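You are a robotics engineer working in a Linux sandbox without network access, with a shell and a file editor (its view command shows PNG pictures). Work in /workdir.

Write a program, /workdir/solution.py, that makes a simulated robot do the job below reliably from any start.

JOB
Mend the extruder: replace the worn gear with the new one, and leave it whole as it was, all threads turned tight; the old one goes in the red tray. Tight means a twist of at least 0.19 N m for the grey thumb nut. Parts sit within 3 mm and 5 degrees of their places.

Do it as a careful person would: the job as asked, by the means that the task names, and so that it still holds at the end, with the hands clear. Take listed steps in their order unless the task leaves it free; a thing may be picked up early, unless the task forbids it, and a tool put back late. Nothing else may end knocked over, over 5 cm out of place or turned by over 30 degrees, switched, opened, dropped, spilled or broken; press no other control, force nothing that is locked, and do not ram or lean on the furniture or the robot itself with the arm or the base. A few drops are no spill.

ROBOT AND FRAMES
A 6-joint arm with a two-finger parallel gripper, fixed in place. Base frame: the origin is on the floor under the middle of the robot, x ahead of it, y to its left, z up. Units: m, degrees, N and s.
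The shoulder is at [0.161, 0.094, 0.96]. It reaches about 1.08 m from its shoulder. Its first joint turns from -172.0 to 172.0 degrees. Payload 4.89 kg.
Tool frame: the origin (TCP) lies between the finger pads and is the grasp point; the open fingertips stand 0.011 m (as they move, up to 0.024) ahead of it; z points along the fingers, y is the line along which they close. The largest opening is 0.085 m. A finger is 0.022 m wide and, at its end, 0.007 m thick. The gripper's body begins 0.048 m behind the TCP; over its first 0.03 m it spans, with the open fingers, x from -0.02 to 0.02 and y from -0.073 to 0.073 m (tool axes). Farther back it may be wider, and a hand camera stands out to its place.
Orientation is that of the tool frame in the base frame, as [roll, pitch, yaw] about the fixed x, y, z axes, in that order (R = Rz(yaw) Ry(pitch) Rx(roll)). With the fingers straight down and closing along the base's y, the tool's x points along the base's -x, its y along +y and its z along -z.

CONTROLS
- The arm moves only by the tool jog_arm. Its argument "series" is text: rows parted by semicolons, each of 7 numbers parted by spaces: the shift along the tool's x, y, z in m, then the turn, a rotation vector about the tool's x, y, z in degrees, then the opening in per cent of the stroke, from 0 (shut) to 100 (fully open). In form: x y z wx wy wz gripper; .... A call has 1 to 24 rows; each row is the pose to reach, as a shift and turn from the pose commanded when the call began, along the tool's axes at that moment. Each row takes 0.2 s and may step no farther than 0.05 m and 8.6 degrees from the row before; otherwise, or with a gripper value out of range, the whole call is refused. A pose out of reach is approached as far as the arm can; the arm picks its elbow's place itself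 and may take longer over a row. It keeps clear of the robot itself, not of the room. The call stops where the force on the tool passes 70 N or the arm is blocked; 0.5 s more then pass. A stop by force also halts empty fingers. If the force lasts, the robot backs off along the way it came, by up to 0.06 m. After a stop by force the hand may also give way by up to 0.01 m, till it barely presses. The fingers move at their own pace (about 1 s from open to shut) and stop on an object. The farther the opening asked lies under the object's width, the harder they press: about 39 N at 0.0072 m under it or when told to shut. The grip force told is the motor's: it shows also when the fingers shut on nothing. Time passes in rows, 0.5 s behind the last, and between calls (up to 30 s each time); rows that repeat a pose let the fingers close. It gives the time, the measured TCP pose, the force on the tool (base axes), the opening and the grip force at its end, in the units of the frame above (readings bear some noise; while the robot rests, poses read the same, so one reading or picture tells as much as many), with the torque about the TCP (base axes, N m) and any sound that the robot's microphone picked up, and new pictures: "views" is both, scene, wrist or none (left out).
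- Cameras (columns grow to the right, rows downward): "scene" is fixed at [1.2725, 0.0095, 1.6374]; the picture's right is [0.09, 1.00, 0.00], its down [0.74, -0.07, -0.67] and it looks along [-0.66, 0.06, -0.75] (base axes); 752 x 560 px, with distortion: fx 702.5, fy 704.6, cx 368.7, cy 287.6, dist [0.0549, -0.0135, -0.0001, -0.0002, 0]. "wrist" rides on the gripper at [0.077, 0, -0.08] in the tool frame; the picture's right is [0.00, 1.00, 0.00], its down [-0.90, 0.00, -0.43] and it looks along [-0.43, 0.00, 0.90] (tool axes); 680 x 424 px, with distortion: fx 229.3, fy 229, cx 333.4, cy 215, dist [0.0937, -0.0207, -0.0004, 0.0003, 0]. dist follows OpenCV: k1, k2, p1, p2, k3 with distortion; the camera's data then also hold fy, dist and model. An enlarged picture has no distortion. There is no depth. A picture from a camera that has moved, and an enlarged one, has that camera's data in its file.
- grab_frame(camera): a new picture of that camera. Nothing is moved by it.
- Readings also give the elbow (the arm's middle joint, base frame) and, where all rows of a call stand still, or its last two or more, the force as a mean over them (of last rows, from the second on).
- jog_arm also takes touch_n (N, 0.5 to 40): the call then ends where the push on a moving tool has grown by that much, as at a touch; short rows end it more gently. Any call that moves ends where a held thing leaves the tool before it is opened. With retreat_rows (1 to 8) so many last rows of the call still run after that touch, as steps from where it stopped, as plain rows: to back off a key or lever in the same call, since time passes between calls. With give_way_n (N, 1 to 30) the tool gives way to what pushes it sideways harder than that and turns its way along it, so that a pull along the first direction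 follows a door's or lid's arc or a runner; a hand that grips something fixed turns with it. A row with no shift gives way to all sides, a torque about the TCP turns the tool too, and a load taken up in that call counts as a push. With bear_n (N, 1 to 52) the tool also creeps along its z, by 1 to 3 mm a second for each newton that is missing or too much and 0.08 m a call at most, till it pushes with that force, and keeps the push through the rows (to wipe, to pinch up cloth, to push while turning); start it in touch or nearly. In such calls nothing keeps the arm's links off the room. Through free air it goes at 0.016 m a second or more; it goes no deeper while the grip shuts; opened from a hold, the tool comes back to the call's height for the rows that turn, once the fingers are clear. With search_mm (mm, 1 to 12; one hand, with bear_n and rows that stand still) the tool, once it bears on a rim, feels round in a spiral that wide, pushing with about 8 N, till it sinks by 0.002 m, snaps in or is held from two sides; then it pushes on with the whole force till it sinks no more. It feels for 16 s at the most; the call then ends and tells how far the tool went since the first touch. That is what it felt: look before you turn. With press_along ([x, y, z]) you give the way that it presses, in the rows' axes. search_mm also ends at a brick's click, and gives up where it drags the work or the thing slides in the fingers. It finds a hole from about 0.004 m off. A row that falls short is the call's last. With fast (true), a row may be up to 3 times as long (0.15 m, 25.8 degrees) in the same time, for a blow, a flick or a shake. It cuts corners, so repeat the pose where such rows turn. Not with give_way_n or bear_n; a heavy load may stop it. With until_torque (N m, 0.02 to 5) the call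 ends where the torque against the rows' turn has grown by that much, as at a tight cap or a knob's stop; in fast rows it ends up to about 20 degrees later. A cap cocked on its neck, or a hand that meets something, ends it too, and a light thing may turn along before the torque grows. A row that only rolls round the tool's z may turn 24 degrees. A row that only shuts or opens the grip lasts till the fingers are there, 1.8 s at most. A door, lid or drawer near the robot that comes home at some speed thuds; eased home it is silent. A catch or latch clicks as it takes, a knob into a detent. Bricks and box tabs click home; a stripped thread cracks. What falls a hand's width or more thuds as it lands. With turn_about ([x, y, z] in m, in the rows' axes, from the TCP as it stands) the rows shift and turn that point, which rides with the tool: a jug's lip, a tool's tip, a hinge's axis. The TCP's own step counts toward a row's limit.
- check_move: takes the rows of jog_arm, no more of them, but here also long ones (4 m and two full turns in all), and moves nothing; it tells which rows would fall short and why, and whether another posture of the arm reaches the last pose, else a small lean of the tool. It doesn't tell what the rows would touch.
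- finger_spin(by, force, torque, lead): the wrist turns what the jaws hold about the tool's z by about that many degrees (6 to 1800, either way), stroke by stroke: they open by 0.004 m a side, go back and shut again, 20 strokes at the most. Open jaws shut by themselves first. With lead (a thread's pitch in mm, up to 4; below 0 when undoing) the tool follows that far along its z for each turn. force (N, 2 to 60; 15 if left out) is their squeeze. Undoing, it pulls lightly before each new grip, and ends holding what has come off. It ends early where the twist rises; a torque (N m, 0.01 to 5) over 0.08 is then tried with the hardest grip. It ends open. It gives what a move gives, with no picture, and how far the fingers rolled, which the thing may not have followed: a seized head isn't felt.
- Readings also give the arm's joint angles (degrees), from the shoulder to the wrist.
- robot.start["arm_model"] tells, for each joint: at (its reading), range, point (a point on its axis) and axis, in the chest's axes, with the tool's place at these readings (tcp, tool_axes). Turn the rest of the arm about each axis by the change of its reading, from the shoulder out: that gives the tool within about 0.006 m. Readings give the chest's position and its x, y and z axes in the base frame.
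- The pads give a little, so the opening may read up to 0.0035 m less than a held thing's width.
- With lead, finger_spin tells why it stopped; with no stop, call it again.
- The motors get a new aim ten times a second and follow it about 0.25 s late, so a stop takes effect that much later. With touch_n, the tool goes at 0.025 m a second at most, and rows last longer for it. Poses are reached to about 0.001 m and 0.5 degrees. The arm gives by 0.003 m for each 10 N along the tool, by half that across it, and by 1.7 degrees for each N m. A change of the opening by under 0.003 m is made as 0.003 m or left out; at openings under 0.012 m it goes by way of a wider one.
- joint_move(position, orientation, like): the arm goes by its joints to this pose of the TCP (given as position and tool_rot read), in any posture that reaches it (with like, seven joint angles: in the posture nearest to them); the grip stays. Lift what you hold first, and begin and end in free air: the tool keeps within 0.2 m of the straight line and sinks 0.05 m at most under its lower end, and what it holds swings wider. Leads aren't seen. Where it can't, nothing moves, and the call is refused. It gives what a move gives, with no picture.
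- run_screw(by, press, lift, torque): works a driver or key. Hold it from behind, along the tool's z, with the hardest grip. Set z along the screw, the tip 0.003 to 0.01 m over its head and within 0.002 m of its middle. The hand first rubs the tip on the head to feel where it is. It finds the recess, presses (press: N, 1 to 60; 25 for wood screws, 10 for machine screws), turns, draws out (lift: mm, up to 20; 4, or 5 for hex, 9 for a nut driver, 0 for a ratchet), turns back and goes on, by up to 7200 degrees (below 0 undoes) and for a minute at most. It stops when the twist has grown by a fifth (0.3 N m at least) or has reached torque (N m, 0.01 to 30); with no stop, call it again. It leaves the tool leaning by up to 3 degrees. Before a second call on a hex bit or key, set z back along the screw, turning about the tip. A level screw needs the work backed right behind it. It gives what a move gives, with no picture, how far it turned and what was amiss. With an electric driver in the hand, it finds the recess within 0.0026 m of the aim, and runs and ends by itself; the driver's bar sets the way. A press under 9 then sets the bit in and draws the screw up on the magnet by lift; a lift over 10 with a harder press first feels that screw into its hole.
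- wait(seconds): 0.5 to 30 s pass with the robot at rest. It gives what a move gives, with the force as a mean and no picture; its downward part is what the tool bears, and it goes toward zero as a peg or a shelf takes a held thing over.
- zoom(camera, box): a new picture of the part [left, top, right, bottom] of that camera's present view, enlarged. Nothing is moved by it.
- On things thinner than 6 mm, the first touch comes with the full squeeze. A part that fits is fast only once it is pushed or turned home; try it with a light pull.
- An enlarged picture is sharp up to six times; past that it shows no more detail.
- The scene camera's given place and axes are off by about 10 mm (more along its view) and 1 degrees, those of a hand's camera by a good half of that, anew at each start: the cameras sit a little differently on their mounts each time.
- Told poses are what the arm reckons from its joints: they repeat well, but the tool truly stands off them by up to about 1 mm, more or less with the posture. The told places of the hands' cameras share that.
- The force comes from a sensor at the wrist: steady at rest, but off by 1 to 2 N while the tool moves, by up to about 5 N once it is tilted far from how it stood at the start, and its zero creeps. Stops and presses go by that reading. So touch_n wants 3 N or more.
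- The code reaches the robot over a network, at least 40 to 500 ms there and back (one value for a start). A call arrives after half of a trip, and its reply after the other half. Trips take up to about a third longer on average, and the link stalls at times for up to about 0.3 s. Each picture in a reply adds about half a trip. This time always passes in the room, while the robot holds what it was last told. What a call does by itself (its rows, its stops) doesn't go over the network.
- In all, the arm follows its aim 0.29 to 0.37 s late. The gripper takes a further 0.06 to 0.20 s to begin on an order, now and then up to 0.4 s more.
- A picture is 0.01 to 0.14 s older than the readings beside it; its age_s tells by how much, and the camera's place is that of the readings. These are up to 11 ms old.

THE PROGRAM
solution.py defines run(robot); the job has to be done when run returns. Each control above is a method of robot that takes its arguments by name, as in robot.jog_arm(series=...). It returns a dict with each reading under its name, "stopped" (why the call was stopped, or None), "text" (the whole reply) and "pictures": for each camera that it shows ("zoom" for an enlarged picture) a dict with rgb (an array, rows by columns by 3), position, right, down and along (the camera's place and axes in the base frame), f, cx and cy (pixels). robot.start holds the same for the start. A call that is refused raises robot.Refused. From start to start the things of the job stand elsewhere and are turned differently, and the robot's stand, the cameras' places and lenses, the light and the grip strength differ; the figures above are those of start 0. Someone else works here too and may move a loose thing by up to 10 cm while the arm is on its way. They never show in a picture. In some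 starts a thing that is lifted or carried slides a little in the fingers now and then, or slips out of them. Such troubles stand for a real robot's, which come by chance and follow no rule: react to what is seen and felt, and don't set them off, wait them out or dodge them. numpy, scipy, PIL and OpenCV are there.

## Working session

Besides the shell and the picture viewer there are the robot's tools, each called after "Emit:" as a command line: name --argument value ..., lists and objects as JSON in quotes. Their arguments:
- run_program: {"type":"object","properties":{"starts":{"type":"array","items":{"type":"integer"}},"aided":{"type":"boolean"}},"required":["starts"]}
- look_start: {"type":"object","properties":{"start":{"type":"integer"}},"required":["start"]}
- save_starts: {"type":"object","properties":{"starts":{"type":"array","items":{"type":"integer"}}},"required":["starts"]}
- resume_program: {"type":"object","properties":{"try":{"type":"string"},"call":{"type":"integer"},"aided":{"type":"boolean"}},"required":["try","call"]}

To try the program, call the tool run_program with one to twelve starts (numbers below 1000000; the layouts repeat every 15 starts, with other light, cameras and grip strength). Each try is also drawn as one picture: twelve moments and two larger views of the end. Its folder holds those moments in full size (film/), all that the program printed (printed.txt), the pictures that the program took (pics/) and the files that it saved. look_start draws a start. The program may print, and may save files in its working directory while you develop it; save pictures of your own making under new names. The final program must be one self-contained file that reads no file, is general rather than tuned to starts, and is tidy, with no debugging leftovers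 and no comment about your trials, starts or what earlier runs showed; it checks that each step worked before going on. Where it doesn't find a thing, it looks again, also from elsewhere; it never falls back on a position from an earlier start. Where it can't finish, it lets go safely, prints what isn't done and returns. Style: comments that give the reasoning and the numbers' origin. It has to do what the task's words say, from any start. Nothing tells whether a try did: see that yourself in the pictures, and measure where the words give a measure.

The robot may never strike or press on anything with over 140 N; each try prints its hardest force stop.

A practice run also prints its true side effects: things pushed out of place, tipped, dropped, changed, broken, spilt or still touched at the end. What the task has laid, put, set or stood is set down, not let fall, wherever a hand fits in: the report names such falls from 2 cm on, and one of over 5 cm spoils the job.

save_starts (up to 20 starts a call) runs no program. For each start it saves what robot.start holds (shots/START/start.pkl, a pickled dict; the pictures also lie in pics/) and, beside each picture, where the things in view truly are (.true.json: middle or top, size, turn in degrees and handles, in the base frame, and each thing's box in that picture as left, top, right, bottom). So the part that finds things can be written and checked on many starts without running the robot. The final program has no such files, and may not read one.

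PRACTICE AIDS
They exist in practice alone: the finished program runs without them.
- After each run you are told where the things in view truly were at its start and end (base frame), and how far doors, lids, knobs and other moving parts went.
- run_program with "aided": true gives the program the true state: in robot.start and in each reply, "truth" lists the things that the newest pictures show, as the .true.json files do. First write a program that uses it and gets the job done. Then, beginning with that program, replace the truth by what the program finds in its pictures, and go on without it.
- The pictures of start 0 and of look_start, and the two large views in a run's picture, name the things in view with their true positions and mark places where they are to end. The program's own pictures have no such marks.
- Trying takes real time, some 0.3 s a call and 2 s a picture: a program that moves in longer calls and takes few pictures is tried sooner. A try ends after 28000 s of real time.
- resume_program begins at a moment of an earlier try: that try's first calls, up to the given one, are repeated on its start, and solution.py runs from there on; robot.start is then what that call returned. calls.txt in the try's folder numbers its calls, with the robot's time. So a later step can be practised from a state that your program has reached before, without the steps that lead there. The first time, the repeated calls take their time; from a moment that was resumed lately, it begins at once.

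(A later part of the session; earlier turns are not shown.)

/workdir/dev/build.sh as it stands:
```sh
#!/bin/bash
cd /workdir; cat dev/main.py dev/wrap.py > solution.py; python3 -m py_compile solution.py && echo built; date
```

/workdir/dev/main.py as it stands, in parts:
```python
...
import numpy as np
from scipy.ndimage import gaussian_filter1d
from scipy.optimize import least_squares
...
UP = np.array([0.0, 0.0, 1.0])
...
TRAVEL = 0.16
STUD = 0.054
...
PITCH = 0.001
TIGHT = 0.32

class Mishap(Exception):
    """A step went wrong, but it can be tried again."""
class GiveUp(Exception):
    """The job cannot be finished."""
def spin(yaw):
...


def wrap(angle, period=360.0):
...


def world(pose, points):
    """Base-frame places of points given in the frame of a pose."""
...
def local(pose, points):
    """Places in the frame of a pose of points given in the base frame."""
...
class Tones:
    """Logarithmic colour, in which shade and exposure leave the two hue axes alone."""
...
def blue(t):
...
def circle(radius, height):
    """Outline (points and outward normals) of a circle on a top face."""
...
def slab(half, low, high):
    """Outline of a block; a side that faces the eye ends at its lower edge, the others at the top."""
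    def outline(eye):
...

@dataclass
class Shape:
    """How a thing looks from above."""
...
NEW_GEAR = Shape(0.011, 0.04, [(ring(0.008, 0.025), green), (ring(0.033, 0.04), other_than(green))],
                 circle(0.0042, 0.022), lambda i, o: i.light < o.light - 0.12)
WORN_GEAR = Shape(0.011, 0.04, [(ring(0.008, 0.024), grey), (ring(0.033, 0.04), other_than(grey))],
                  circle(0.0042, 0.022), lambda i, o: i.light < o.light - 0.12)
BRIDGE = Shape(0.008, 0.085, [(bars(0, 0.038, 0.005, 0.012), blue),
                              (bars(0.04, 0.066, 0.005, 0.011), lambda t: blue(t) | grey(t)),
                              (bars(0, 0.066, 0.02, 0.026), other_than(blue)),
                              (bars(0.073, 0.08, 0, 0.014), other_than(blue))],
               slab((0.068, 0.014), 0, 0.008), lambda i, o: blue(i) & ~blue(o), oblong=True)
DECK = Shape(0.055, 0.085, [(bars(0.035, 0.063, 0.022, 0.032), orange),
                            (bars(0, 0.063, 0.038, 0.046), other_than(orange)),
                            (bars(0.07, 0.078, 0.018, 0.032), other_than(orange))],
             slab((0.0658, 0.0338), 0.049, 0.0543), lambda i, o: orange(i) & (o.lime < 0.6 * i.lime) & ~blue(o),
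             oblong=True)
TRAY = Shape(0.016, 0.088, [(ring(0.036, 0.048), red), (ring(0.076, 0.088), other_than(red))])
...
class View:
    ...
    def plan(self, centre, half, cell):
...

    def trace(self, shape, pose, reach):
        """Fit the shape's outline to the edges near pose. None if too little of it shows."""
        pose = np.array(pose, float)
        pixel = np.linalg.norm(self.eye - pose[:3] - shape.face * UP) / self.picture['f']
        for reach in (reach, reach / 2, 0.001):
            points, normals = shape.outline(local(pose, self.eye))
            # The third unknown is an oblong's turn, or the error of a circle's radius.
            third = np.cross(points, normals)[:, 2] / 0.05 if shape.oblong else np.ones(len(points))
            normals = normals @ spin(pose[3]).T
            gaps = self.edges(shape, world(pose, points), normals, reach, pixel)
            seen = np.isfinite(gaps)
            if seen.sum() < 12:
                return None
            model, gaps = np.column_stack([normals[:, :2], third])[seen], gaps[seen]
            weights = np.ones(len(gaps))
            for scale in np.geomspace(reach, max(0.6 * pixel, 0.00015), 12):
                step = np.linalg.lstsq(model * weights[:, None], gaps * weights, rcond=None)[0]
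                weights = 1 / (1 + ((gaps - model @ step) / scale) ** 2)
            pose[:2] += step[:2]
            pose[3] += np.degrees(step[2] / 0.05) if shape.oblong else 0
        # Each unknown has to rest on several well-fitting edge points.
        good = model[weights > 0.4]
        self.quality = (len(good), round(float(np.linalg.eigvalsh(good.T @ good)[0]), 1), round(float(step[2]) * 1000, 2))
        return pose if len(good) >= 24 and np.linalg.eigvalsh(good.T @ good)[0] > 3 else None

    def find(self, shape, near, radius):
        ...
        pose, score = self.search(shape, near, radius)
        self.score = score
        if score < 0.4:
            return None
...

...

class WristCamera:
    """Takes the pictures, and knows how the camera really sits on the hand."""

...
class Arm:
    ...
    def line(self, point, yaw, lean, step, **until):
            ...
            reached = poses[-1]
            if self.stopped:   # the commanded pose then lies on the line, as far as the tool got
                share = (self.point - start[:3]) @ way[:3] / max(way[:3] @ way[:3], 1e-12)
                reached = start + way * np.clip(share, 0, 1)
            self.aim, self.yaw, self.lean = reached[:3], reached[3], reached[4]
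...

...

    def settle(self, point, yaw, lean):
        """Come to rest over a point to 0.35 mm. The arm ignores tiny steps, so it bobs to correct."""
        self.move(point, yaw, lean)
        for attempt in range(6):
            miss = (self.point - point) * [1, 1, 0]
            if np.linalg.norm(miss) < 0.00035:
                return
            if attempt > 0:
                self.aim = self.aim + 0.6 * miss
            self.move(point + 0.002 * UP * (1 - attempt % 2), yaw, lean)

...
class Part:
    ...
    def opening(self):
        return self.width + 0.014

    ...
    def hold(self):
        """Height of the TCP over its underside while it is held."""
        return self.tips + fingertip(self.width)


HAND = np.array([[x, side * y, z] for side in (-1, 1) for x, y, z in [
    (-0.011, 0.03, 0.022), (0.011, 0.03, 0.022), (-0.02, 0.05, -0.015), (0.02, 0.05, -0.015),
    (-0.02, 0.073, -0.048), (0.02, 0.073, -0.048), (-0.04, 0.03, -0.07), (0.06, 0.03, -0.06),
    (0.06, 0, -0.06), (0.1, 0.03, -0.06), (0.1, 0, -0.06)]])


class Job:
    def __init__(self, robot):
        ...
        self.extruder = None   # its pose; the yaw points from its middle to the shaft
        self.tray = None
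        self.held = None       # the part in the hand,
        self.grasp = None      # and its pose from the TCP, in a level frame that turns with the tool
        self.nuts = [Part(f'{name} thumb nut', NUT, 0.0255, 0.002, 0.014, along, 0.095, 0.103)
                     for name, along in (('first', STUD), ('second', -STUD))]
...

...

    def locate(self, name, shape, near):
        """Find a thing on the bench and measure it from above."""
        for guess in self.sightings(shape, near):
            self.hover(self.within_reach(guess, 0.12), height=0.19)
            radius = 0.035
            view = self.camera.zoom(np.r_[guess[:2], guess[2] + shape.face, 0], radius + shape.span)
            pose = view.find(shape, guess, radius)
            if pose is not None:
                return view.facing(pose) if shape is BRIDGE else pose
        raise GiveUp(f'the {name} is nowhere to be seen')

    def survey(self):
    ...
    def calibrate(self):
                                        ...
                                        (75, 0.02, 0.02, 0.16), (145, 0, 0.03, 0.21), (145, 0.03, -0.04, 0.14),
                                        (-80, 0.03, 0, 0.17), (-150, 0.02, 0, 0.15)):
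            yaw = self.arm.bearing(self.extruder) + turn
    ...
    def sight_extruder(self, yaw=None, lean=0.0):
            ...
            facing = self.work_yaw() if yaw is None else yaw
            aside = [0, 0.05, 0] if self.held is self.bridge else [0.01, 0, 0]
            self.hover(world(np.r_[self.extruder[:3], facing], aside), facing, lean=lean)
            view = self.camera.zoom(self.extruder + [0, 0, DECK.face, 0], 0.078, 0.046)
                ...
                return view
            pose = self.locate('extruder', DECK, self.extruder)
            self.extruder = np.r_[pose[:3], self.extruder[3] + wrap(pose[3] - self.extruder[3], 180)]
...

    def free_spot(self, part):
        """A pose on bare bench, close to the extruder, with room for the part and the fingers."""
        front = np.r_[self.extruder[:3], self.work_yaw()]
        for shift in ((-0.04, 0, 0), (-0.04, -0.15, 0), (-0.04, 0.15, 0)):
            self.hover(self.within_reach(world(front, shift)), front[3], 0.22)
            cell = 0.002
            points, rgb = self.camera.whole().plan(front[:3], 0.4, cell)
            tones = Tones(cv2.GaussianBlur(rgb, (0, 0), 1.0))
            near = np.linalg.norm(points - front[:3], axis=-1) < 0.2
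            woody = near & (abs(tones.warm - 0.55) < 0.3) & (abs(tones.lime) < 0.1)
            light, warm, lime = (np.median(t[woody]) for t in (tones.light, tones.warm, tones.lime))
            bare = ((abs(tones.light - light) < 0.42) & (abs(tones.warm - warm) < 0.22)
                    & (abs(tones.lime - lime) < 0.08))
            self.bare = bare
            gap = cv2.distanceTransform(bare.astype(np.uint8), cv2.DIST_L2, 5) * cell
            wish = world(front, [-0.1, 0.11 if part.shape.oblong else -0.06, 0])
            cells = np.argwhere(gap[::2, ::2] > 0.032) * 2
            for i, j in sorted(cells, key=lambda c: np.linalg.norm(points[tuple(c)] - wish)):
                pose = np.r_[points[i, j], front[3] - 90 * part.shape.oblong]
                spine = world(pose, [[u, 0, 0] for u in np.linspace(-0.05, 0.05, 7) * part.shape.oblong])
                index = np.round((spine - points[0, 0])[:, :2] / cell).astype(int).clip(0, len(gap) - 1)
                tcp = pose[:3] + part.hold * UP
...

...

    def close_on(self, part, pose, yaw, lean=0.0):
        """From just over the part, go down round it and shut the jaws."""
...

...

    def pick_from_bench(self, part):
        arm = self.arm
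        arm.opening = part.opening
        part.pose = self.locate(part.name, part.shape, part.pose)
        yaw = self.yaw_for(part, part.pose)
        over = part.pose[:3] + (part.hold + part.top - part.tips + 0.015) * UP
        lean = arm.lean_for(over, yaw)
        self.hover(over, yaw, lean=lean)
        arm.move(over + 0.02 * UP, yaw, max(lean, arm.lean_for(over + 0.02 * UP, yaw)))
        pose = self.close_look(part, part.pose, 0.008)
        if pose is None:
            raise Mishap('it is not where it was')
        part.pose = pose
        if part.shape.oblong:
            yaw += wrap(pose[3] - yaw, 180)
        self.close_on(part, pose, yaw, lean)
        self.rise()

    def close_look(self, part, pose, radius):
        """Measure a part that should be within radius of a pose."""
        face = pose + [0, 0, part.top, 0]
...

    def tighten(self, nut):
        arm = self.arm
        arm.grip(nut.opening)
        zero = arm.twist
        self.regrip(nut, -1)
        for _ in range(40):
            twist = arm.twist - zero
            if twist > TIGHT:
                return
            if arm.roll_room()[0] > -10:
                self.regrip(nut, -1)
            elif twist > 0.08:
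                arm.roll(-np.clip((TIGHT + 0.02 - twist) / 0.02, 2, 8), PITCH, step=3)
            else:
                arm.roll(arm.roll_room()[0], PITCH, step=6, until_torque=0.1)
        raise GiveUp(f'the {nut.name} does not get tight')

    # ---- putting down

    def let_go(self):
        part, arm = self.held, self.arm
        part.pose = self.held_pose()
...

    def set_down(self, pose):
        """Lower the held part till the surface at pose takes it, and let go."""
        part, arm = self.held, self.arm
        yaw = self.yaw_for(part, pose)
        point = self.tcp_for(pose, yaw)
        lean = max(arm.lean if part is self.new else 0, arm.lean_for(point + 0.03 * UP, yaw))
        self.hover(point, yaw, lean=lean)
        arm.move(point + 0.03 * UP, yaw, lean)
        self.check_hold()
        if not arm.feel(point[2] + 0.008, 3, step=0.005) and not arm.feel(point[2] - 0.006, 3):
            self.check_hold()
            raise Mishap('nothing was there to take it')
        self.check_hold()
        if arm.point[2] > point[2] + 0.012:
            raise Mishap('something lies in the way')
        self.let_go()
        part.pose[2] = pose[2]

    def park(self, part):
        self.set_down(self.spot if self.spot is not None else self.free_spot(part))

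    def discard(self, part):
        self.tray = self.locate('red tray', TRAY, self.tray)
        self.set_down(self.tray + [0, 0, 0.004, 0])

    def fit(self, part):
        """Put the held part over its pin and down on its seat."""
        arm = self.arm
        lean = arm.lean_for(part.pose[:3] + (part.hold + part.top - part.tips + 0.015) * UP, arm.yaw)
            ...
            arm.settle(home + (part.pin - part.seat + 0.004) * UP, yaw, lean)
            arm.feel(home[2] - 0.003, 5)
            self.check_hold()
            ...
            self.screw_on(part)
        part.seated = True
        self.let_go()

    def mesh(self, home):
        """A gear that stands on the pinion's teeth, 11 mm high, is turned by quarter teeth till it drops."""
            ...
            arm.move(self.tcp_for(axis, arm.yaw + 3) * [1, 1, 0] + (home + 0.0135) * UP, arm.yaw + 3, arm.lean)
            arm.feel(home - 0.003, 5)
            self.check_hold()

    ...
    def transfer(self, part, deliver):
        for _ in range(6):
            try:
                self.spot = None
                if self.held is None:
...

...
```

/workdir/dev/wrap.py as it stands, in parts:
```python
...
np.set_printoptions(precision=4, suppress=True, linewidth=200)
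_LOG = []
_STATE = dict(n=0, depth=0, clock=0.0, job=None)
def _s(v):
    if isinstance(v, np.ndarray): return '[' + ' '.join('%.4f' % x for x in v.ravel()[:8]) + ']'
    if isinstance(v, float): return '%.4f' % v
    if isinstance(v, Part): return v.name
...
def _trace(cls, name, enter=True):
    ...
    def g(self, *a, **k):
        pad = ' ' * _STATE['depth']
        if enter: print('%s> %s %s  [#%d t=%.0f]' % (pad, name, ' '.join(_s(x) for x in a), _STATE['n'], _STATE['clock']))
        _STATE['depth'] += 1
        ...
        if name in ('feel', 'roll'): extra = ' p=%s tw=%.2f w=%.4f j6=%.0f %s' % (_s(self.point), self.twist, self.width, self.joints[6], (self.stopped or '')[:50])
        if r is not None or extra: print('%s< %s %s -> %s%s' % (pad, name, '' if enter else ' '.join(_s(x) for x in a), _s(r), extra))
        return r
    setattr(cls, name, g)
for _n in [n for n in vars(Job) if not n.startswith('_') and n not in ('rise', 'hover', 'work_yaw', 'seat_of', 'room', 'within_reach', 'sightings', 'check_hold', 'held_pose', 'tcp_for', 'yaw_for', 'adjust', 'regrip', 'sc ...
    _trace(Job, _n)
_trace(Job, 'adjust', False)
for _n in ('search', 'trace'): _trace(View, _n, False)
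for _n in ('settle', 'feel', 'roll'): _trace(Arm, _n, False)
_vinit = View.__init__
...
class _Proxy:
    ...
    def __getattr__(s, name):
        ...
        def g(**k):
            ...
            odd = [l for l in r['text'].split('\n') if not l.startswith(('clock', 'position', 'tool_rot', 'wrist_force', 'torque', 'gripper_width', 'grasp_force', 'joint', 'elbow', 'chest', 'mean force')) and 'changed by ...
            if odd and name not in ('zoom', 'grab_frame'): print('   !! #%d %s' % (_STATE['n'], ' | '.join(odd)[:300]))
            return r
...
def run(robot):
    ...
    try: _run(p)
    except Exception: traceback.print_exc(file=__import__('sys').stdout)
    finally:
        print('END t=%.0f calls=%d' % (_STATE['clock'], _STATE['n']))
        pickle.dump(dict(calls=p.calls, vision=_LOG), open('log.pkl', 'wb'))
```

```bash
cd /workdir && cp dev/main.py dev/main_v1.py && python3 - <<'E'
import re
s=open('dev/main.py').read()
def rep(a,b,cnt=1):
    global s
    assert s.count(a)>=1, a
    if cnt==1: assert s.count(a)==1, (s.count(a),a)
    s=s.replace(a,b)
def repfn(name,new,indent='    '):
    """replace a whole def"""
    global s
    m=re.search(r'^'+indent+r'def '+name+r'\(.*?(?=^'+indent+r'(?:def |# ----|@)|^\S|\Z)',s,re.S|re.M)
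    assert m,name
    tail=re.search(r'\n*$',m.group(0)).group(0)
    s=s[:m.start()]+new.strip('\n')+tail+s[m.end():]

rep("TIGHT = 0.32","TIGHT = 0.30")
# ---- outlines
rep('''@dataclass
class Shape:''','''def bridge_outline(eye):
    """The long sides, and the rim of the stud hole under the eye, where no wall shows behind it."""
    points, normals = slab((0.068, 0.014), 0, 0.008)(eye)
    sides = normals[:, 1] != 0
    hole = np.array([np.copysign(STUD, eye[0]), 0, 0])
    rim, outwards = circle(0.0037, 0.008)(eye)
    hidden = outwards @ (eye - hole) > 0
    return np.r_[points[sides], hole + rim[hidden]], np.r_[normals[sides], -outwards[hidden]]


@dataclass
class Shape:''')
rep("slab((0.068, 0.014), 0, 0.008), lambda i, o: blue(i) & ~blue(o), oblong=True)",
    "bridge_outline, lambda i, o: blue(i) & (~blue(o) | (o.light < i.light - 0.4)), oblong=True)")
repfn('trace','''
    def trace(self, shape, pose, reach):
        """Fit the shape's outline to the edges near pose. None if too little of it shows."""
        pose = np.array(pose, float)
        pixel = np.linalg.norm(self.eye - pose[:3] - shape.face * UP) / self.picture['f']
        for reach in (reach, reach / 2, 0.001):
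            points, normals = shape.outline(local(pose, self.eye))
            lever = np.cross(points, normals)[:, 2] / 0.05
            normals = normals @ spin(pose[3]).T
            gaps = self.edges(shape, world(pose, points), normals, reach, pixel)
            seen = np.isfinite(gaps)
            # Unknowns: shift, turn (as an arc at 0.05 m) and the swelling that blur gives to all edges.
            model, gaps = np.column_stack([normals[:, :2], lever, np.ones(len(lever))])[seen], gaps[seen]
            damping = np.diag([0.01, 0.01, 0.01, 4.0])
            weights = np.ones(len(gaps))
            for scale in np.geomspace(reach, max(0.6 * pixel, 0.0003), 12):
                step = np.linalg.solve(model.T * weights @ model + damping, model.T * weights @ gaps)
                weights = 1 / (1 + ((gaps - model @ step) / scale) ** 2) ** 2
            pose += [step[0], step[1], 0, np.degrees(step[2] / 0.05)]
        # Each unknown of the pose has to rest on several well-fitting edge points.
        good = model[weights > 0.2, :3 if shape.oblong else 2]
        self.quality = (len(good), round(float(np.linalg.eigvalsh(good.T @ good)[0]), 1), round(float(step[3]) * 1000, 2))
        return pose if len(good) >= 24 and np.linalg.eigvalsh(good.T @ good)[0] > 3 else None
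''')
rep("        self.score = score\n","")
rep('''class WristCamera:''','''class Clutter:
    """A map of how far each point of the bench lies from anything that is not bare wood."""
    CELL = 0.002

    def __init__(self, view, centre, half, spared=None):
        """spared tells the points that belong to the part about to be taken."""
        self.points, rgb = view.plan(centre, half, self.CELL)
        tones = Tones(cv2.GaussianBlur(rgb, (0, 0), 0.7))
        near = np.linalg.norm(self.points - centre, axis=-1) < 0.2
        woody = near & (abs(tones.warm - 0.55) < 0.3) & (abs(tones.lime) < 0.1)
        bare = np.zeros_like(woody) if spared is None else spared(self.points)
        if woody.any():
            # The grain stays within these limits; the floor is as brown, but 0.7 darker.
            light, warm, lime = (abs(t - np.median(t[woody])) for t in (tones.light, tones.warm, tones.lime))
            bare |= (light < 0.42) & (warm < 0.22) & (lime < 0.08)
        self.gaps = cv2.distanceTransform(bare.astype(np.uint8), cv2.DIST_L2, 5) * self.CELL

    def gap(self, points):
        """The least distance of these points from clutter."""
        index = np.round((points - self.points[0, 0])[:, :2] / self.CELL).astype(int)
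        return self.gaps[tuple(index.clip(0, len(self.gaps) - 1).T)].min()


class WristCamera:''')
repfn('settle','''
    def settle(self, point, yaw, lean):
        """Come to rest over a point. Each move lands some 0.3 mm off at random, so a bad one is made again."""
        self.move(point, yaw, lean)
        for _ in range(3):
            if np.linalg.norm((self.point - point)[:2]) < 0.00055:
                return
            self.move(point + 0.004 * UP, yaw, lean)
            self.move(point, yaw, lean)
''')
rep('''        if self.stopped:
            angle = self.measured_yaw() - self.yaw
        self.yaw += angle''','''        if self.stopped:   # the commanded pose is then the measured one
            before = self.yaw
            self.anchor()
            return self.yaw - before
        self.yaw += angle''')
rep("return self.width + 0.014","return self.width + 0.012")
rep('''        self.tray = None
''','''        self.tray = None
        self.spot = None       # where the part in work is to be parked
        self.blocked = []      # grips on it that have met something
''')
repfn('yaw_for','''
    def best_grip(self, part, pose, clutter=None):
        """The tool's yaw, and the place along the part, that leave most room round the hand."""
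        point, straight = pose[:3] + part.hold * UP, self.arm.bearing(pose)
        if part.shape.oblong:
            yaws = [straight + wrap(pose[3] + flip - straight) for flip in (0, 180)]
            grips = [(yaw, along) for yaw in yaws if abs(yaw - straight) < 150 for along in (0, 0.024, -0.024)]
        else:   # a leaning tool only gains reach if it points outwards
            span = 30 if self.arm.overreach(point) > 0 else 105
            grips = [(straight + turn, 0) for turn in range(-span, span + 1, 15)]
        fingers = [[u, side * (part.opening / 2 + v), 0]
                   for u in (-0.009, 0, 0.009) for v in (0.002, 0.009) for side in (-1, 1)]

        def merit(grip):
            yaw, along = grip
            place = world(pose, [along, 0, part.hold])
            gap = clutter.gap(world(np.r_[place, yaw], fingers)) if clutter else 0
            tried = sum(abs(wrap(yaw - other, 180)) < 25 and along == shift for other, shift in self.blocked)
            return (3 * min(self.room(place, yaw), 0.012) + min(gap, 0.01) - 0.02 * tried
                    - 1e-5 * abs(yaw - self.arm.yaw) - 0.1 * abs(along))
        return max(grips, key=merit)
''')
repfn('locate','''
    def locate(self, name, shape, near):
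        """Find a thing on the bench and measure it from above. Gives its pose and the view."""
        for guess in self.sightings(shape, near):
            self.hover(self.within_reach(guess, 0.12), height=0.19)
            view = self.camera.zoom(np.r_[guess[:2], guess[2] + shape.face, 0], 0.07 + shape.span / 2)
            pose = view.find(shape, guess, 0.035)
            if pose is not None:
                return (view.facing(pose) if shape is BRIDGE else pose), view
        raise GiveUp(f'the {name} is nowhere to be seen')
''')
rep('''(-80, 0.03, 0, 0.17), (-150, 0.02, 0, 0.15)):''','''(-80, 0.03, 0, 0.17), (-150, 0.02, 0, 0.15), (-150, 0.03, 0, 0.28)):''')
rep('''            aside = [0, 0.05, 0] if self.held is self.bridge else [0.01, 0, 0]
            self.hover(world(np.r_[self.extruder[:3], facing], aside), facing, lean=lean)''',
'''            aside = [-0.05 if self.held is self.bridge else 0.01, 0, 0]   # the bridge would hide the deck
            self.hover(world(np.r_[self.extruder[:3], self.work_yaw()], aside), facing, lean=lean)''')
rep("pose = self.locate('extruder', DECK, self.extruder)","pose, _ = self.locate('extruder', DECK, self.extruder)")
repfn('free_spot','''
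    def free_spot(self, part):
        """A pose on bare bench near the extruder, with room for part and fingers; its yaw is the tool's."""
        front = np.r_[self.extruder[:3], self.work_yaw()]
        wish = world(front, [-0.1, 0.09 if part.shape.oblong else -0.06, 0])
        spine = [[u, 0, 0] for u in (np.linspace(-0.055, 0.055, 9) if part.shape.oblong else [0])]
        for shift in ((-0.04, 0, 0), (-0.04, -0.15, 0), (-0.04, 0.15, 0)):
            self.hover(self.within_reach(world(front, shift)), front[3], 0.22)
            clutter = Clutter(self.camera.whole(), front[:3], 0.4)
            spots = [np.r_[point, front[3] - 90] for point in clutter.points[::3, ::3][clutter.gaps[::3, ::3] > 0.03]]
            gaps = [clutter.gap(world(spot, spine)) for spot in spots]
            # Up to 0.046 of room, a millimetre more of it is worth a way of ten.
            costs = [np.linalg.norm(spot[:3] - wish) - 10 * min(gap, 0.046) for spot, gap in zip(spots, gaps)]
            for i in np.argsort(costs):
                spot = spots[i]
                if gaps[i] > 0.03 and self.arm.overreach(spot[:3] + TRAVEL * UP) < -0.01:
                    spot[3] = self.best_grip(part, spot, clutter)[0]
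                    if self.room(spot[:3] + part.hold * UP, spot[3]) > 0.008:
                        return spot
        raise GiveUp('there is no free room on the bench')
''')
repfn('close_on','''
    def close_on(self, part, pose, yaw, lean=0.0, along=0.0):
        """From just over the part, go down round it and shut the jaws."""
        arm = self.arm
        point = world(pose, [along, 0, part.hold + 0.011 * np.sin(np.radians(lean))])
        arm.settle(point + (part.top - part.tips + 0.004) * UP, yaw, lean)
        if arm.feel(point[2], 4, step=0.004) and arm.point[2] > point[2] + 0.002:
            self.blocked.append((yaw, along))
            raise Mishap('the fingers met something')
        arm.grip(0)
        if abs(arm.width - part.width + 0.0005) > 0.0025:
            raise Mishap('the jaws did not close on it')
        self.held = part
        self.grasp = np.r_[local(np.r_[arm.point, yaw], pose[:3]) * [1, 0, 1], wrap(pose[3] - yaw)]
''')
repfn('pick_from_bench','''
    def pick_from_bench(self, part):
        arm = self.arm
        arm.opening = part.opening
        part.pose, view = self.locate(part.name, part.shape, part.pose)
        clutter = Clutter(view, part.pose[:3] + part.top / 2 * UP, 0.08, part.covers)
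        yaw, along = self.best_grip(part, part.pose, clutter)
        over = world(part.pose, [along, 0, part.hold + part.top - part.tips + 0.015])
        lean = arm.lean_for(over, yaw)
        self.hover(over, yaw, lean=lean)
        arm.move(over + 0.02 * UP, yaw, max(lean, arm.lean_for(over + 0.02 * UP, yaw)))
        pose = self.close_look(part, part.pose, 0.008)
        if pose is None:
            raise Mishap('it is not where it was')
        part.pose = pose
        if part.shape.oblong:
            yaw += wrap(pose[3] - yaw, 180)
        self.close_on(part, pose, yaw, lean, along)
        self.rise()
''')
rep('''        return self.tips + fingertip(self.width)
''','''        return self.tips + fingertip(self.width)

    def covers(self, points):
        """Which of these points the part hides from above, with 5 mm for its shadow and a slanting view."""
        u, v, _ = np.moveaxis(local(self.pose, points), -1, 0)
        if self.shape.oblong:
            return (abs(u) < 0.073) & (abs(v) < 0.019)
        return np.hypot(u, v) < (0.034 if self.shape in (NEW_GEAR, WORN_GEAR) else self.width / 2 + 0.005)
''')
repfn('tighten','''
    def tighten(self, nut):
        arm = self.arm
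        arm.grip(nut.opening)
        zero = arm.twist
        self.regrip(nut, -1)
        seated = False
        for _ in range(50):
            if arm.roll_room()[0] > -10:
                self.regrip(nut, -1)
            if not seated:
                arm.roll(arm.roll_room()[0], PITCH, step=6, until_torque=0.1)
                seated = bool(arm.stopped)
                continue
            # The twist grows by 0.011 N m a degree. Jaws that slip off two lobes catch the next ones.
            arm.roll(-np.clip((TIGHT + 0.02 - (arm.twist - zero)) / 0.011, 3, 8), PITCH, step=3)
            self.check_hold()
            if arm.twist - zero > TIGHT:
                return
        raise GiveUp(f'the {nut.name} does not get tight')
''')
repfn('set_down','''
    def set_down(self, pose):
        """Lower the held part, with the tool at the pose's yaw, till the surface takes it, and let go."""
        part, arm = self.held, self.arm
        yaw = pose[3]
        point = self.tcp_for(pose, yaw)
        lean = max(arm.lean if part is self.new else 0, arm.lean_for(point + 0.03 * UP, yaw))
        self.hover(point, yaw, lean=lean)
        arm.move(point + 0.03 * UP, yaw, lean)
        self.check_hold()
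        if not arm.feel(point[2] + 0.008, 3, step=0.005) and not arm.feel(point[2] - 0.008, 3):
            self.check_hold()
            raise Mishap('nothing was there to take it')
        self.check_hold()
        if arm.point[2] > point[2] + 0.012:
            raise Mishap('something lies in the way')
        self.let_go()
        part.pose[2] = pose[2]
''')
repfn('discard','''
    def discard(self, part):
        self.tray, _ = self.locate('red tray', TRAY, self.tray)
        floor = self.tray + [0, 0, 0.004, 0]
        self.set_down(np.r_[floor[:3], self.best_grip(part, floor)[0]])
        self.camera.zoom(floor, 0.09).search(part.shape, floor, 0.03)
''')
rep("arm.feel(home[2] - 0.003, 5)","arm.feel(home[2] - 0.004, 5)")
rep("arm.feel(home - 0.003, 5)","arm.feel(home - 0.004, 5)")
rep('''        part.seated = True
        self.let_go()
''','''        part.seated = True
        self.let_go()
        self.camera.zoom(seat + [0, 0, part.top, 0], part.shape.span + 0.01).search(part.shape, seat, 0.008)
''')
rep('''        for _ in range(6):
            try:
                self.spot = None''','''        self.blocked = []
        for _ in range(8):
            try:
                self.spot = None''')
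rep("from scipy.ndimage","from scipy.ndimage")
open('dev/main.py','w').write(s)
w=open('dev/wrap.py').read()
w=w.replace("'yaw_for', ","'best_grip', ").replace("for _n in ('search', 'trace'): _trace(View, _n, False)","for _n in ('search', 'trace'): _trace(View, _n, False)\n_trace(Job, 'best_grip', False)")
open('dev/wrap.py','w').write(w)
E
cat > dev/retrace.py <<'E'
"""re-run the trace calls of runs with the present main.py"""
import sys,pickle
sys.path.insert(0,'dev')
from ov import *
np.set_printoptions(precision=4,suppress=True,linewidth=200)
want=sys.argv[1].split(',')
for run in sys.argv[2:]:
    log=pickle.load(open(f'runs/{run}/log.pkl','rb'))
    for e in log['vision']:
        if e['fn']!='trace' or e['shape'] not in want: continue
        v=View(load(run,e['call']),e['eye'],e['axes'])
        p=v.trace(getattr(main,e['shape']),*e['args'])
        print(run,e['call'],e['shape'],'from',e['args'][0],'old',e['out'],'new',p,v.quality)
E
python3 dev/retrace.py BRIDGE,DECK 011_start0 011_start1 011_start4
```

```text
011_start0 39 DECK from [  0.8199   0.0497   0.8001 -90.0474] old None new [  0.8199   0.0498   0.8001 -90.0211] (45, 11.4, 0.2)
011_start0 41 DECK from [ 0.8194  0.044   0.8001 85.    ] old [ 0.819   0.0497  0.8001 89.9388] new [ 0.8191  0.0497  0.8001 89.9385] (44, 11.3, 0.05)
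011_start0 43 DECK from [  0.819    0.0497   0.8001 -90.0612] old [  0.8197   0.0499   0.8001 -90.0171] new [  0.8198   0.0499   0.8001 -90.0188] (47, 12.0, 0.13)
011_start0 99 DECK from [  0.8197   0.0499   0.8001 -90.0171] old [  0.8198   0.0499   0.8001 -90.0263] new [  0.82     0.0499   0.8001 -90.03  ] (47, 12.0, 0.13)
011_start0 155 DECK from [  0.8198   0.0499   0.8001 -90.0263] old [  0.8196   0.0497   0.8001 -90.0437] new [  0.8196   0.0497   0.8001 -90.0442] (45, 11.4, 0.0)
011_start0 179 DECK from [  0.8196   0.0497   0.8001 -90.0437] old [  0.8197   0.05     0.8001 -89.962 ] new [  0.8197   0.0499   0.8001 -89.9931] (77, 27.9, -0.07)
011_start0 198 DECK from [  0.8197   0.05     0.8001 -89.962 ] old [  0.8194   0.0499   0.8001 -89.9615] new [  0.8194   0.0499   0.8001 -89.9649] (77, 27.9, -0.01)
011_start0 232 DECK from [  0.8194   0.0499   0.8001 -89.9615] old [  0.8197   0.0497   0.8001 -90.0023] new [  0.8198   0.0498   0.8001 -90.0109] (67, 27.7, 0.05)
011_start0 258 DECK from [  0.8197   0.0497   0.8001 -90.0023] old [  0.8195   0.0499   0.8001 -89.9968] new [  0.8196   0.0499   0.8001 -89.994 ] (76, 26.8, 0.03)
011_start0 266 BRIDGE from [  0.6912   0.1133   0.8001 -90.    ] old [  0.6916   0.113    0.8001 -91.1481] new [  0.6916   0.1122   0.8001 -90.0558] (61, 5.8, -0.91)
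011_start0 269 BRIDGE from [ 0.6916  0.113   0.8001 88.8519] old [ 0.6919  0.1119  0.8001 89.9221] new [ 0.6919  0.1134  0.8001 89.9138] (70, 12.0, -0.03)
011_start0 276 DECK from [  0.8195   0.0499   0.8001 -89.9968] old [  0.8198   0.0499   0.8001 -89.9086] new [  0.8196   0.0501   0.8001 -89.9205] (56, 19.1, -0.19)
011_start0 277 BRIDGE from [  0.8697   0.0497   0.9345 -89.9   ] old [  0.8695   0.0481   0.9345 -89.9611] new [  0.8695   0.0479   0.9345 -89.9384] (68, 12.0, -0.07)
011_start0 289 BRIDGE from [  0.6914   0.116    0.8001 -90.    ] old [  0.692    0.1149   0.8001 -90.9376] new [  0.692    0.1141   0.8001 -89.8644] (61, 5.8, -0.91)
011_start0 292 BRIDGE from [ 0.692   0.1149  0.8001 89.0624] old [ 0.6921  0.1141  0.8001 90.0941] new [ 0.6921  0.1154  0.8001 90.1017] (71, 12.0, -0.01)
011_start0 300 DECK from [  0.8198   0.0499   0.8001 -89.9086] old [  0.8198   0.0499   0.8001 -89.9385] new [  0.8196   0.0501   0.8001 -89.9518] (56, 19.1, -0.2)
011_start0 301 BRIDGE from [  0.8695   0.0489   0.9352 -89.7003] old [  0.8693   0.0489   0.9352 -89.6418] new [  0.8693   0.0474   0.9352 -89.6337] (68, 12.0, -0.07)
011_start0 327 DECK from [  0.8198   0.0499   0.8001 -89.9385] old [  0.8196   0.0499   0.8001 -90.0183] new [  0.8199   0.05     0.8001 -90.023 ] (47, 12.0, 0.23)
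011_start1 40 DECK from [  0.9199  -0.0502   0.7997 -89.9838] old None new [  0.9202  -0.05     0.7997 -90.0249] (45, 11.4, 0.23)
011_start1 42 DECK from [  0.9195  -0.0454   0.7997 -85.    ] old [  0.9199  -0.0504   0.7997 -90.0943] new [  0.9199  -0.0504   0.7997 -90.0963] (45, 11.4, 0.01)
011_start1 44 DECK from [  0.9199  -0.0504   0.7997 -90.0943] old [  0.9199  -0.05     0.7997 -90.0016] new [  0.92    -0.05     0.7997 -90.    ] (45, 11.4, 0.13)
011_start1 93 DECK from [  0.9199  -0.05     0.7997 -90.0016] old None new [  0.9203  -0.0498   0.7997 -89.9502] (45, 11.4, 0.26)
011_start1 95 DECK from [  0.9194  -0.0451   0.7997 -85.    ] old [  0.9198  -0.0501   0.7997 -90.0121] new [  0.9198  -0.0501   0.7997 -90.0143] (45, 11.4, 0.05)
011_start1 97 DECK from [  0.9198  -0.0501   0.7997 -90.0121] old [  0.92    -0.0501   0.7997 -89.9566] new [  0.92    -0.0501   0.7997 -89.957 ] (45, 11.4, 0.03)
011_start1 153 DECK from [  0.92    -0.0501   0.7997 -89.9566] old None new [  0.9205  -0.0501   0.7997 -89.9642] (45, 11.4, 0.19)
011_start1 155 DECK from [  0.9195  -0.0506   0.7997 -90.    ] old [  0.92    -0.0502   0.7997 -89.9991] new [  0.9199  -0.0502   0.7997 -89.9971] (45, 11.4, -0.02)
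011_start1 157 DECK from [  0.92    -0.0502   0.7997 -89.9991] old [  0.9198  -0.05     0.7997 -89.9458] new [  0.9198  -0.05     0.7997 -89.945 ] (45, 11.4, -0.02)
011_start1 181 DECK from [  0.9198  -0.05     0.7997 -89.9458] old [  0.9201  -0.0499   0.7997 -89.9103] new [  0.9201  -0.0499   0.7997 -89.914 ] (76, 27.3, 0.1)
011_start1 202 DECK from [  0.9201  -0.0499   0.7997 -89.9103] old [  0.9199  -0.0502   0.7997 -89.9516] new [  0.9199  -0.0502   0.7997 -89.9496] (76, 27.3, 0.08)
011_start1 235 DECK from [  0.9199  -0.0502   0.7997 -89.9516] old [  0.9201  -0.0501   0.7997 -89.9657] new [  0.9201  -0.0501   0.7997 -89.9622] (69, 21.5, -0.01)
011_start1 253 DECK from [  0.9201  -0.0501   0.7997 -89.9657] old [  0.9202  -0.05     0.7997 -89.9438] new [  0.9203  -0.05     0.7997 -89.9404] (75, 26.7, 0.11)
011_start1 262 BRIDGE from [  0.8199   0.0572   0.7997 -90.    ] old None new [  0.821    0.0571   0.7997 -89.9998] (62, 5.9, -0.86)
011_start1 266 BRIDGE from [  0.8193   0.0566   0.7997 -90.    ] old None new [  0.8213   0.0572   0.7997 -89.9676] (62, 5.9, -0.85)
011_start1 269 BRIDGE from [  0.8193   0.0539   0.7997 -90.    ] old [  0.8203   0.0579   0.7997 -89.92  ] new [  0.8211   0.0573   0.7997 -89.9965] (62, 5.9, -0.75)
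011_start1 272 BRIDGE from [ 0.8203  0.0579  0.7997 90.08  ] old [ 0.8204  0.0574  0.7997 90.002 ] new [ 0.8204  0.0581  0.7997 90.0027] (71, 12.0, 0.0)
011_start4 40 DECK from [  0.87    -0.       0.8    -89.9321] old [  0.8701   0.       0.8    -89.9627] new [  0.8702   0.       0.8    -89.9631] (45, 11.4, 0.08)
011_start4 91 DECK from [  0.8701   0.       0.8    -89.9627] old None new [  0.8704  -0.0001   0.8    -89.9624] (45, 11.4, 0.33)
011_start4 93 DECK from [  0.8697   0.0049   0.8    -85.    ] old [  0.8701  -0.0002   0.8    -89.9404] new [  0.8701  -0.0002   0.8    -89.9377] (45, 11.4, 0.01)
011_start4 95 DECK from [  0.8701  -0.0002   0.8    -89.9404] old [  0.87    -0.0003   0.8    -89.954 ] new [  0.8701  -0.0003   0.8    -89.9561] (45, 11.4, 0.12)
011_start4 145 DECK from [  0.87    -0.0003   0.8    -89.954 ] old [  0.8702  -0.0002   0.8    -89.9686] new [  0.8702  -0.0002   0.8    -89.9688] (45, 11.4, 0.01)
011_start4 163 DECK from [  0.8702  -0.0002   0.8    -89.9686] old [  0.87    -0.0001   0.8    -89.9489] new [  0.87    -0.0001   0.8    -89.9483] (76, 27.3, 0.04)
011_start4 181 DECK from [  0.87    -0.0001   0.8    -89.9489] old [  0.8699   0.0001   0.8    -89.951 ] new [  0.8699   0.0001   0.8    -89.9443] (77, 27.9, 0.05)
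011_start4 207 DECK from [  0.8699   0.0001   0.8    -89.951 ] old [  0.8697  -0.0005   0.8    -89.9411] new [  0.8697  -0.0005   0.8    -89.9427] (64, 26.5, -0.03)
011_start4 280 DECK from [  0.8697  -0.0005   0.8    -89.9411] old [  0.8701   0.0001   0.8    -89.9648] new [  0.8701   0.0001   0.8    -89.9656] (78, 28.5, 0.04)
011_start4 294 BRIDGE from [  0.7503   0.0875   0.8    -90.    ] old [  0.7511   0.0876   0.8    -91.0353] new [  0.7511   0.0871   0.8    -90.0019] (62, 5.1, -0.91)
011_start4 297 BRIDGE from [ 0.7511  0.0876  0.8    88.9647] old [ 0.7509  0.0866  0.8    89.9146] new [ 0.7509  0.0876  0.8    89.9199] (72, 12.0, -0.08)
011_start4 310 DECK from [  0.8701   0.0001   0.8    -89.9648] old [  0.87    -0.0005   0.8    -90.0077] new [  0.87    -0.0004   0.8    -89.9872] (56, 17.8, -0.05)
011_start4 311 BRIDGE from [  0.9201  -0.0007   0.9341 -90.    ] old [  0.9199  -0.0021   0.9341 -90.0224] new [  0.9199  -0.0021   0.9341 -90.0117] (54, 12.0, -0.04)
011_start4 330 DECK from [  0.87    -0.0005   0.8    -90.0077] old [  0.8701   0.0003   0.8    -89.9672] new [  0.8701   0.0003   0.8    -89.9667] (45, 11.4, 0.02)
```

```bash
cd /workdir && python3 - <<'E'
s=open('dev/main.py').read()
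s=s.replace("points, normals = slab((0.068, 0.014), 0, 0.008)(eye)","points, normals = slab((0.068, 0.014), 0.008, 0.008)(eye)")
open('dev/main.py','w').write(s)
w=open('dev/wrap.py').read()
if '_TR' not in w:
    w=w.replace("_LOG = []","_LOG = []\n_TR = []\n_print = print\ndef print(*a, **k):\n    _TR.append('** ' + ' '.join(str(x) for x in a)); _print('#%d' % _STATE['n'], *a, **k)")
    w=w.replace("if enter: print(","if enter: _TR.append(").replace("or extra: print(","or extra: _TR.append(").replace("'grab_frame'): print(","'grab_frame'): _TR.append(")
    w=w.replace("    except Exception: traceback.print_exc(file=__import__('sys').stdout)","    except Exception: print(traceback.format_exc())")
    w=w.replace("        pickle.dump(","        open('trace.txt', 'w').write('\\n'.join(_TR) + '\\n')\n        pickle.dump(")
open('dev/wrap.py','w').write(w)
E
dev/build.sh; grep -n "_TR" dev/wrap.py | cut -c1-120
```

```text
built
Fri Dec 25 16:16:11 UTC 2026
8:_TR = []
11:    _TR.append('** ' + ' '.join(str(x) for x in a)); _print('#%d' % _STATE['n'], *a, **k)
27:        if enter: _TR.append('%s> %s %s  [#%d t=%.0f]' % (pad, name, ' '.join(_s(x) for x in a), _STATE['n'], _STATE[
39:        if r is not None or extra: _TR.append('%s< %s %s -> %s%s' % (pad, name, '' if enter else ' '.join(_s(x) for x
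61:            if odd and name not in ('zoom', 'grab_frame'): _TR.append('   !! #%d %s' % (_STATE['n'], ' | '.join(odd)[
70:        open('trace.txt', 'w').write('\n'.join(_TR) + '\n')
```

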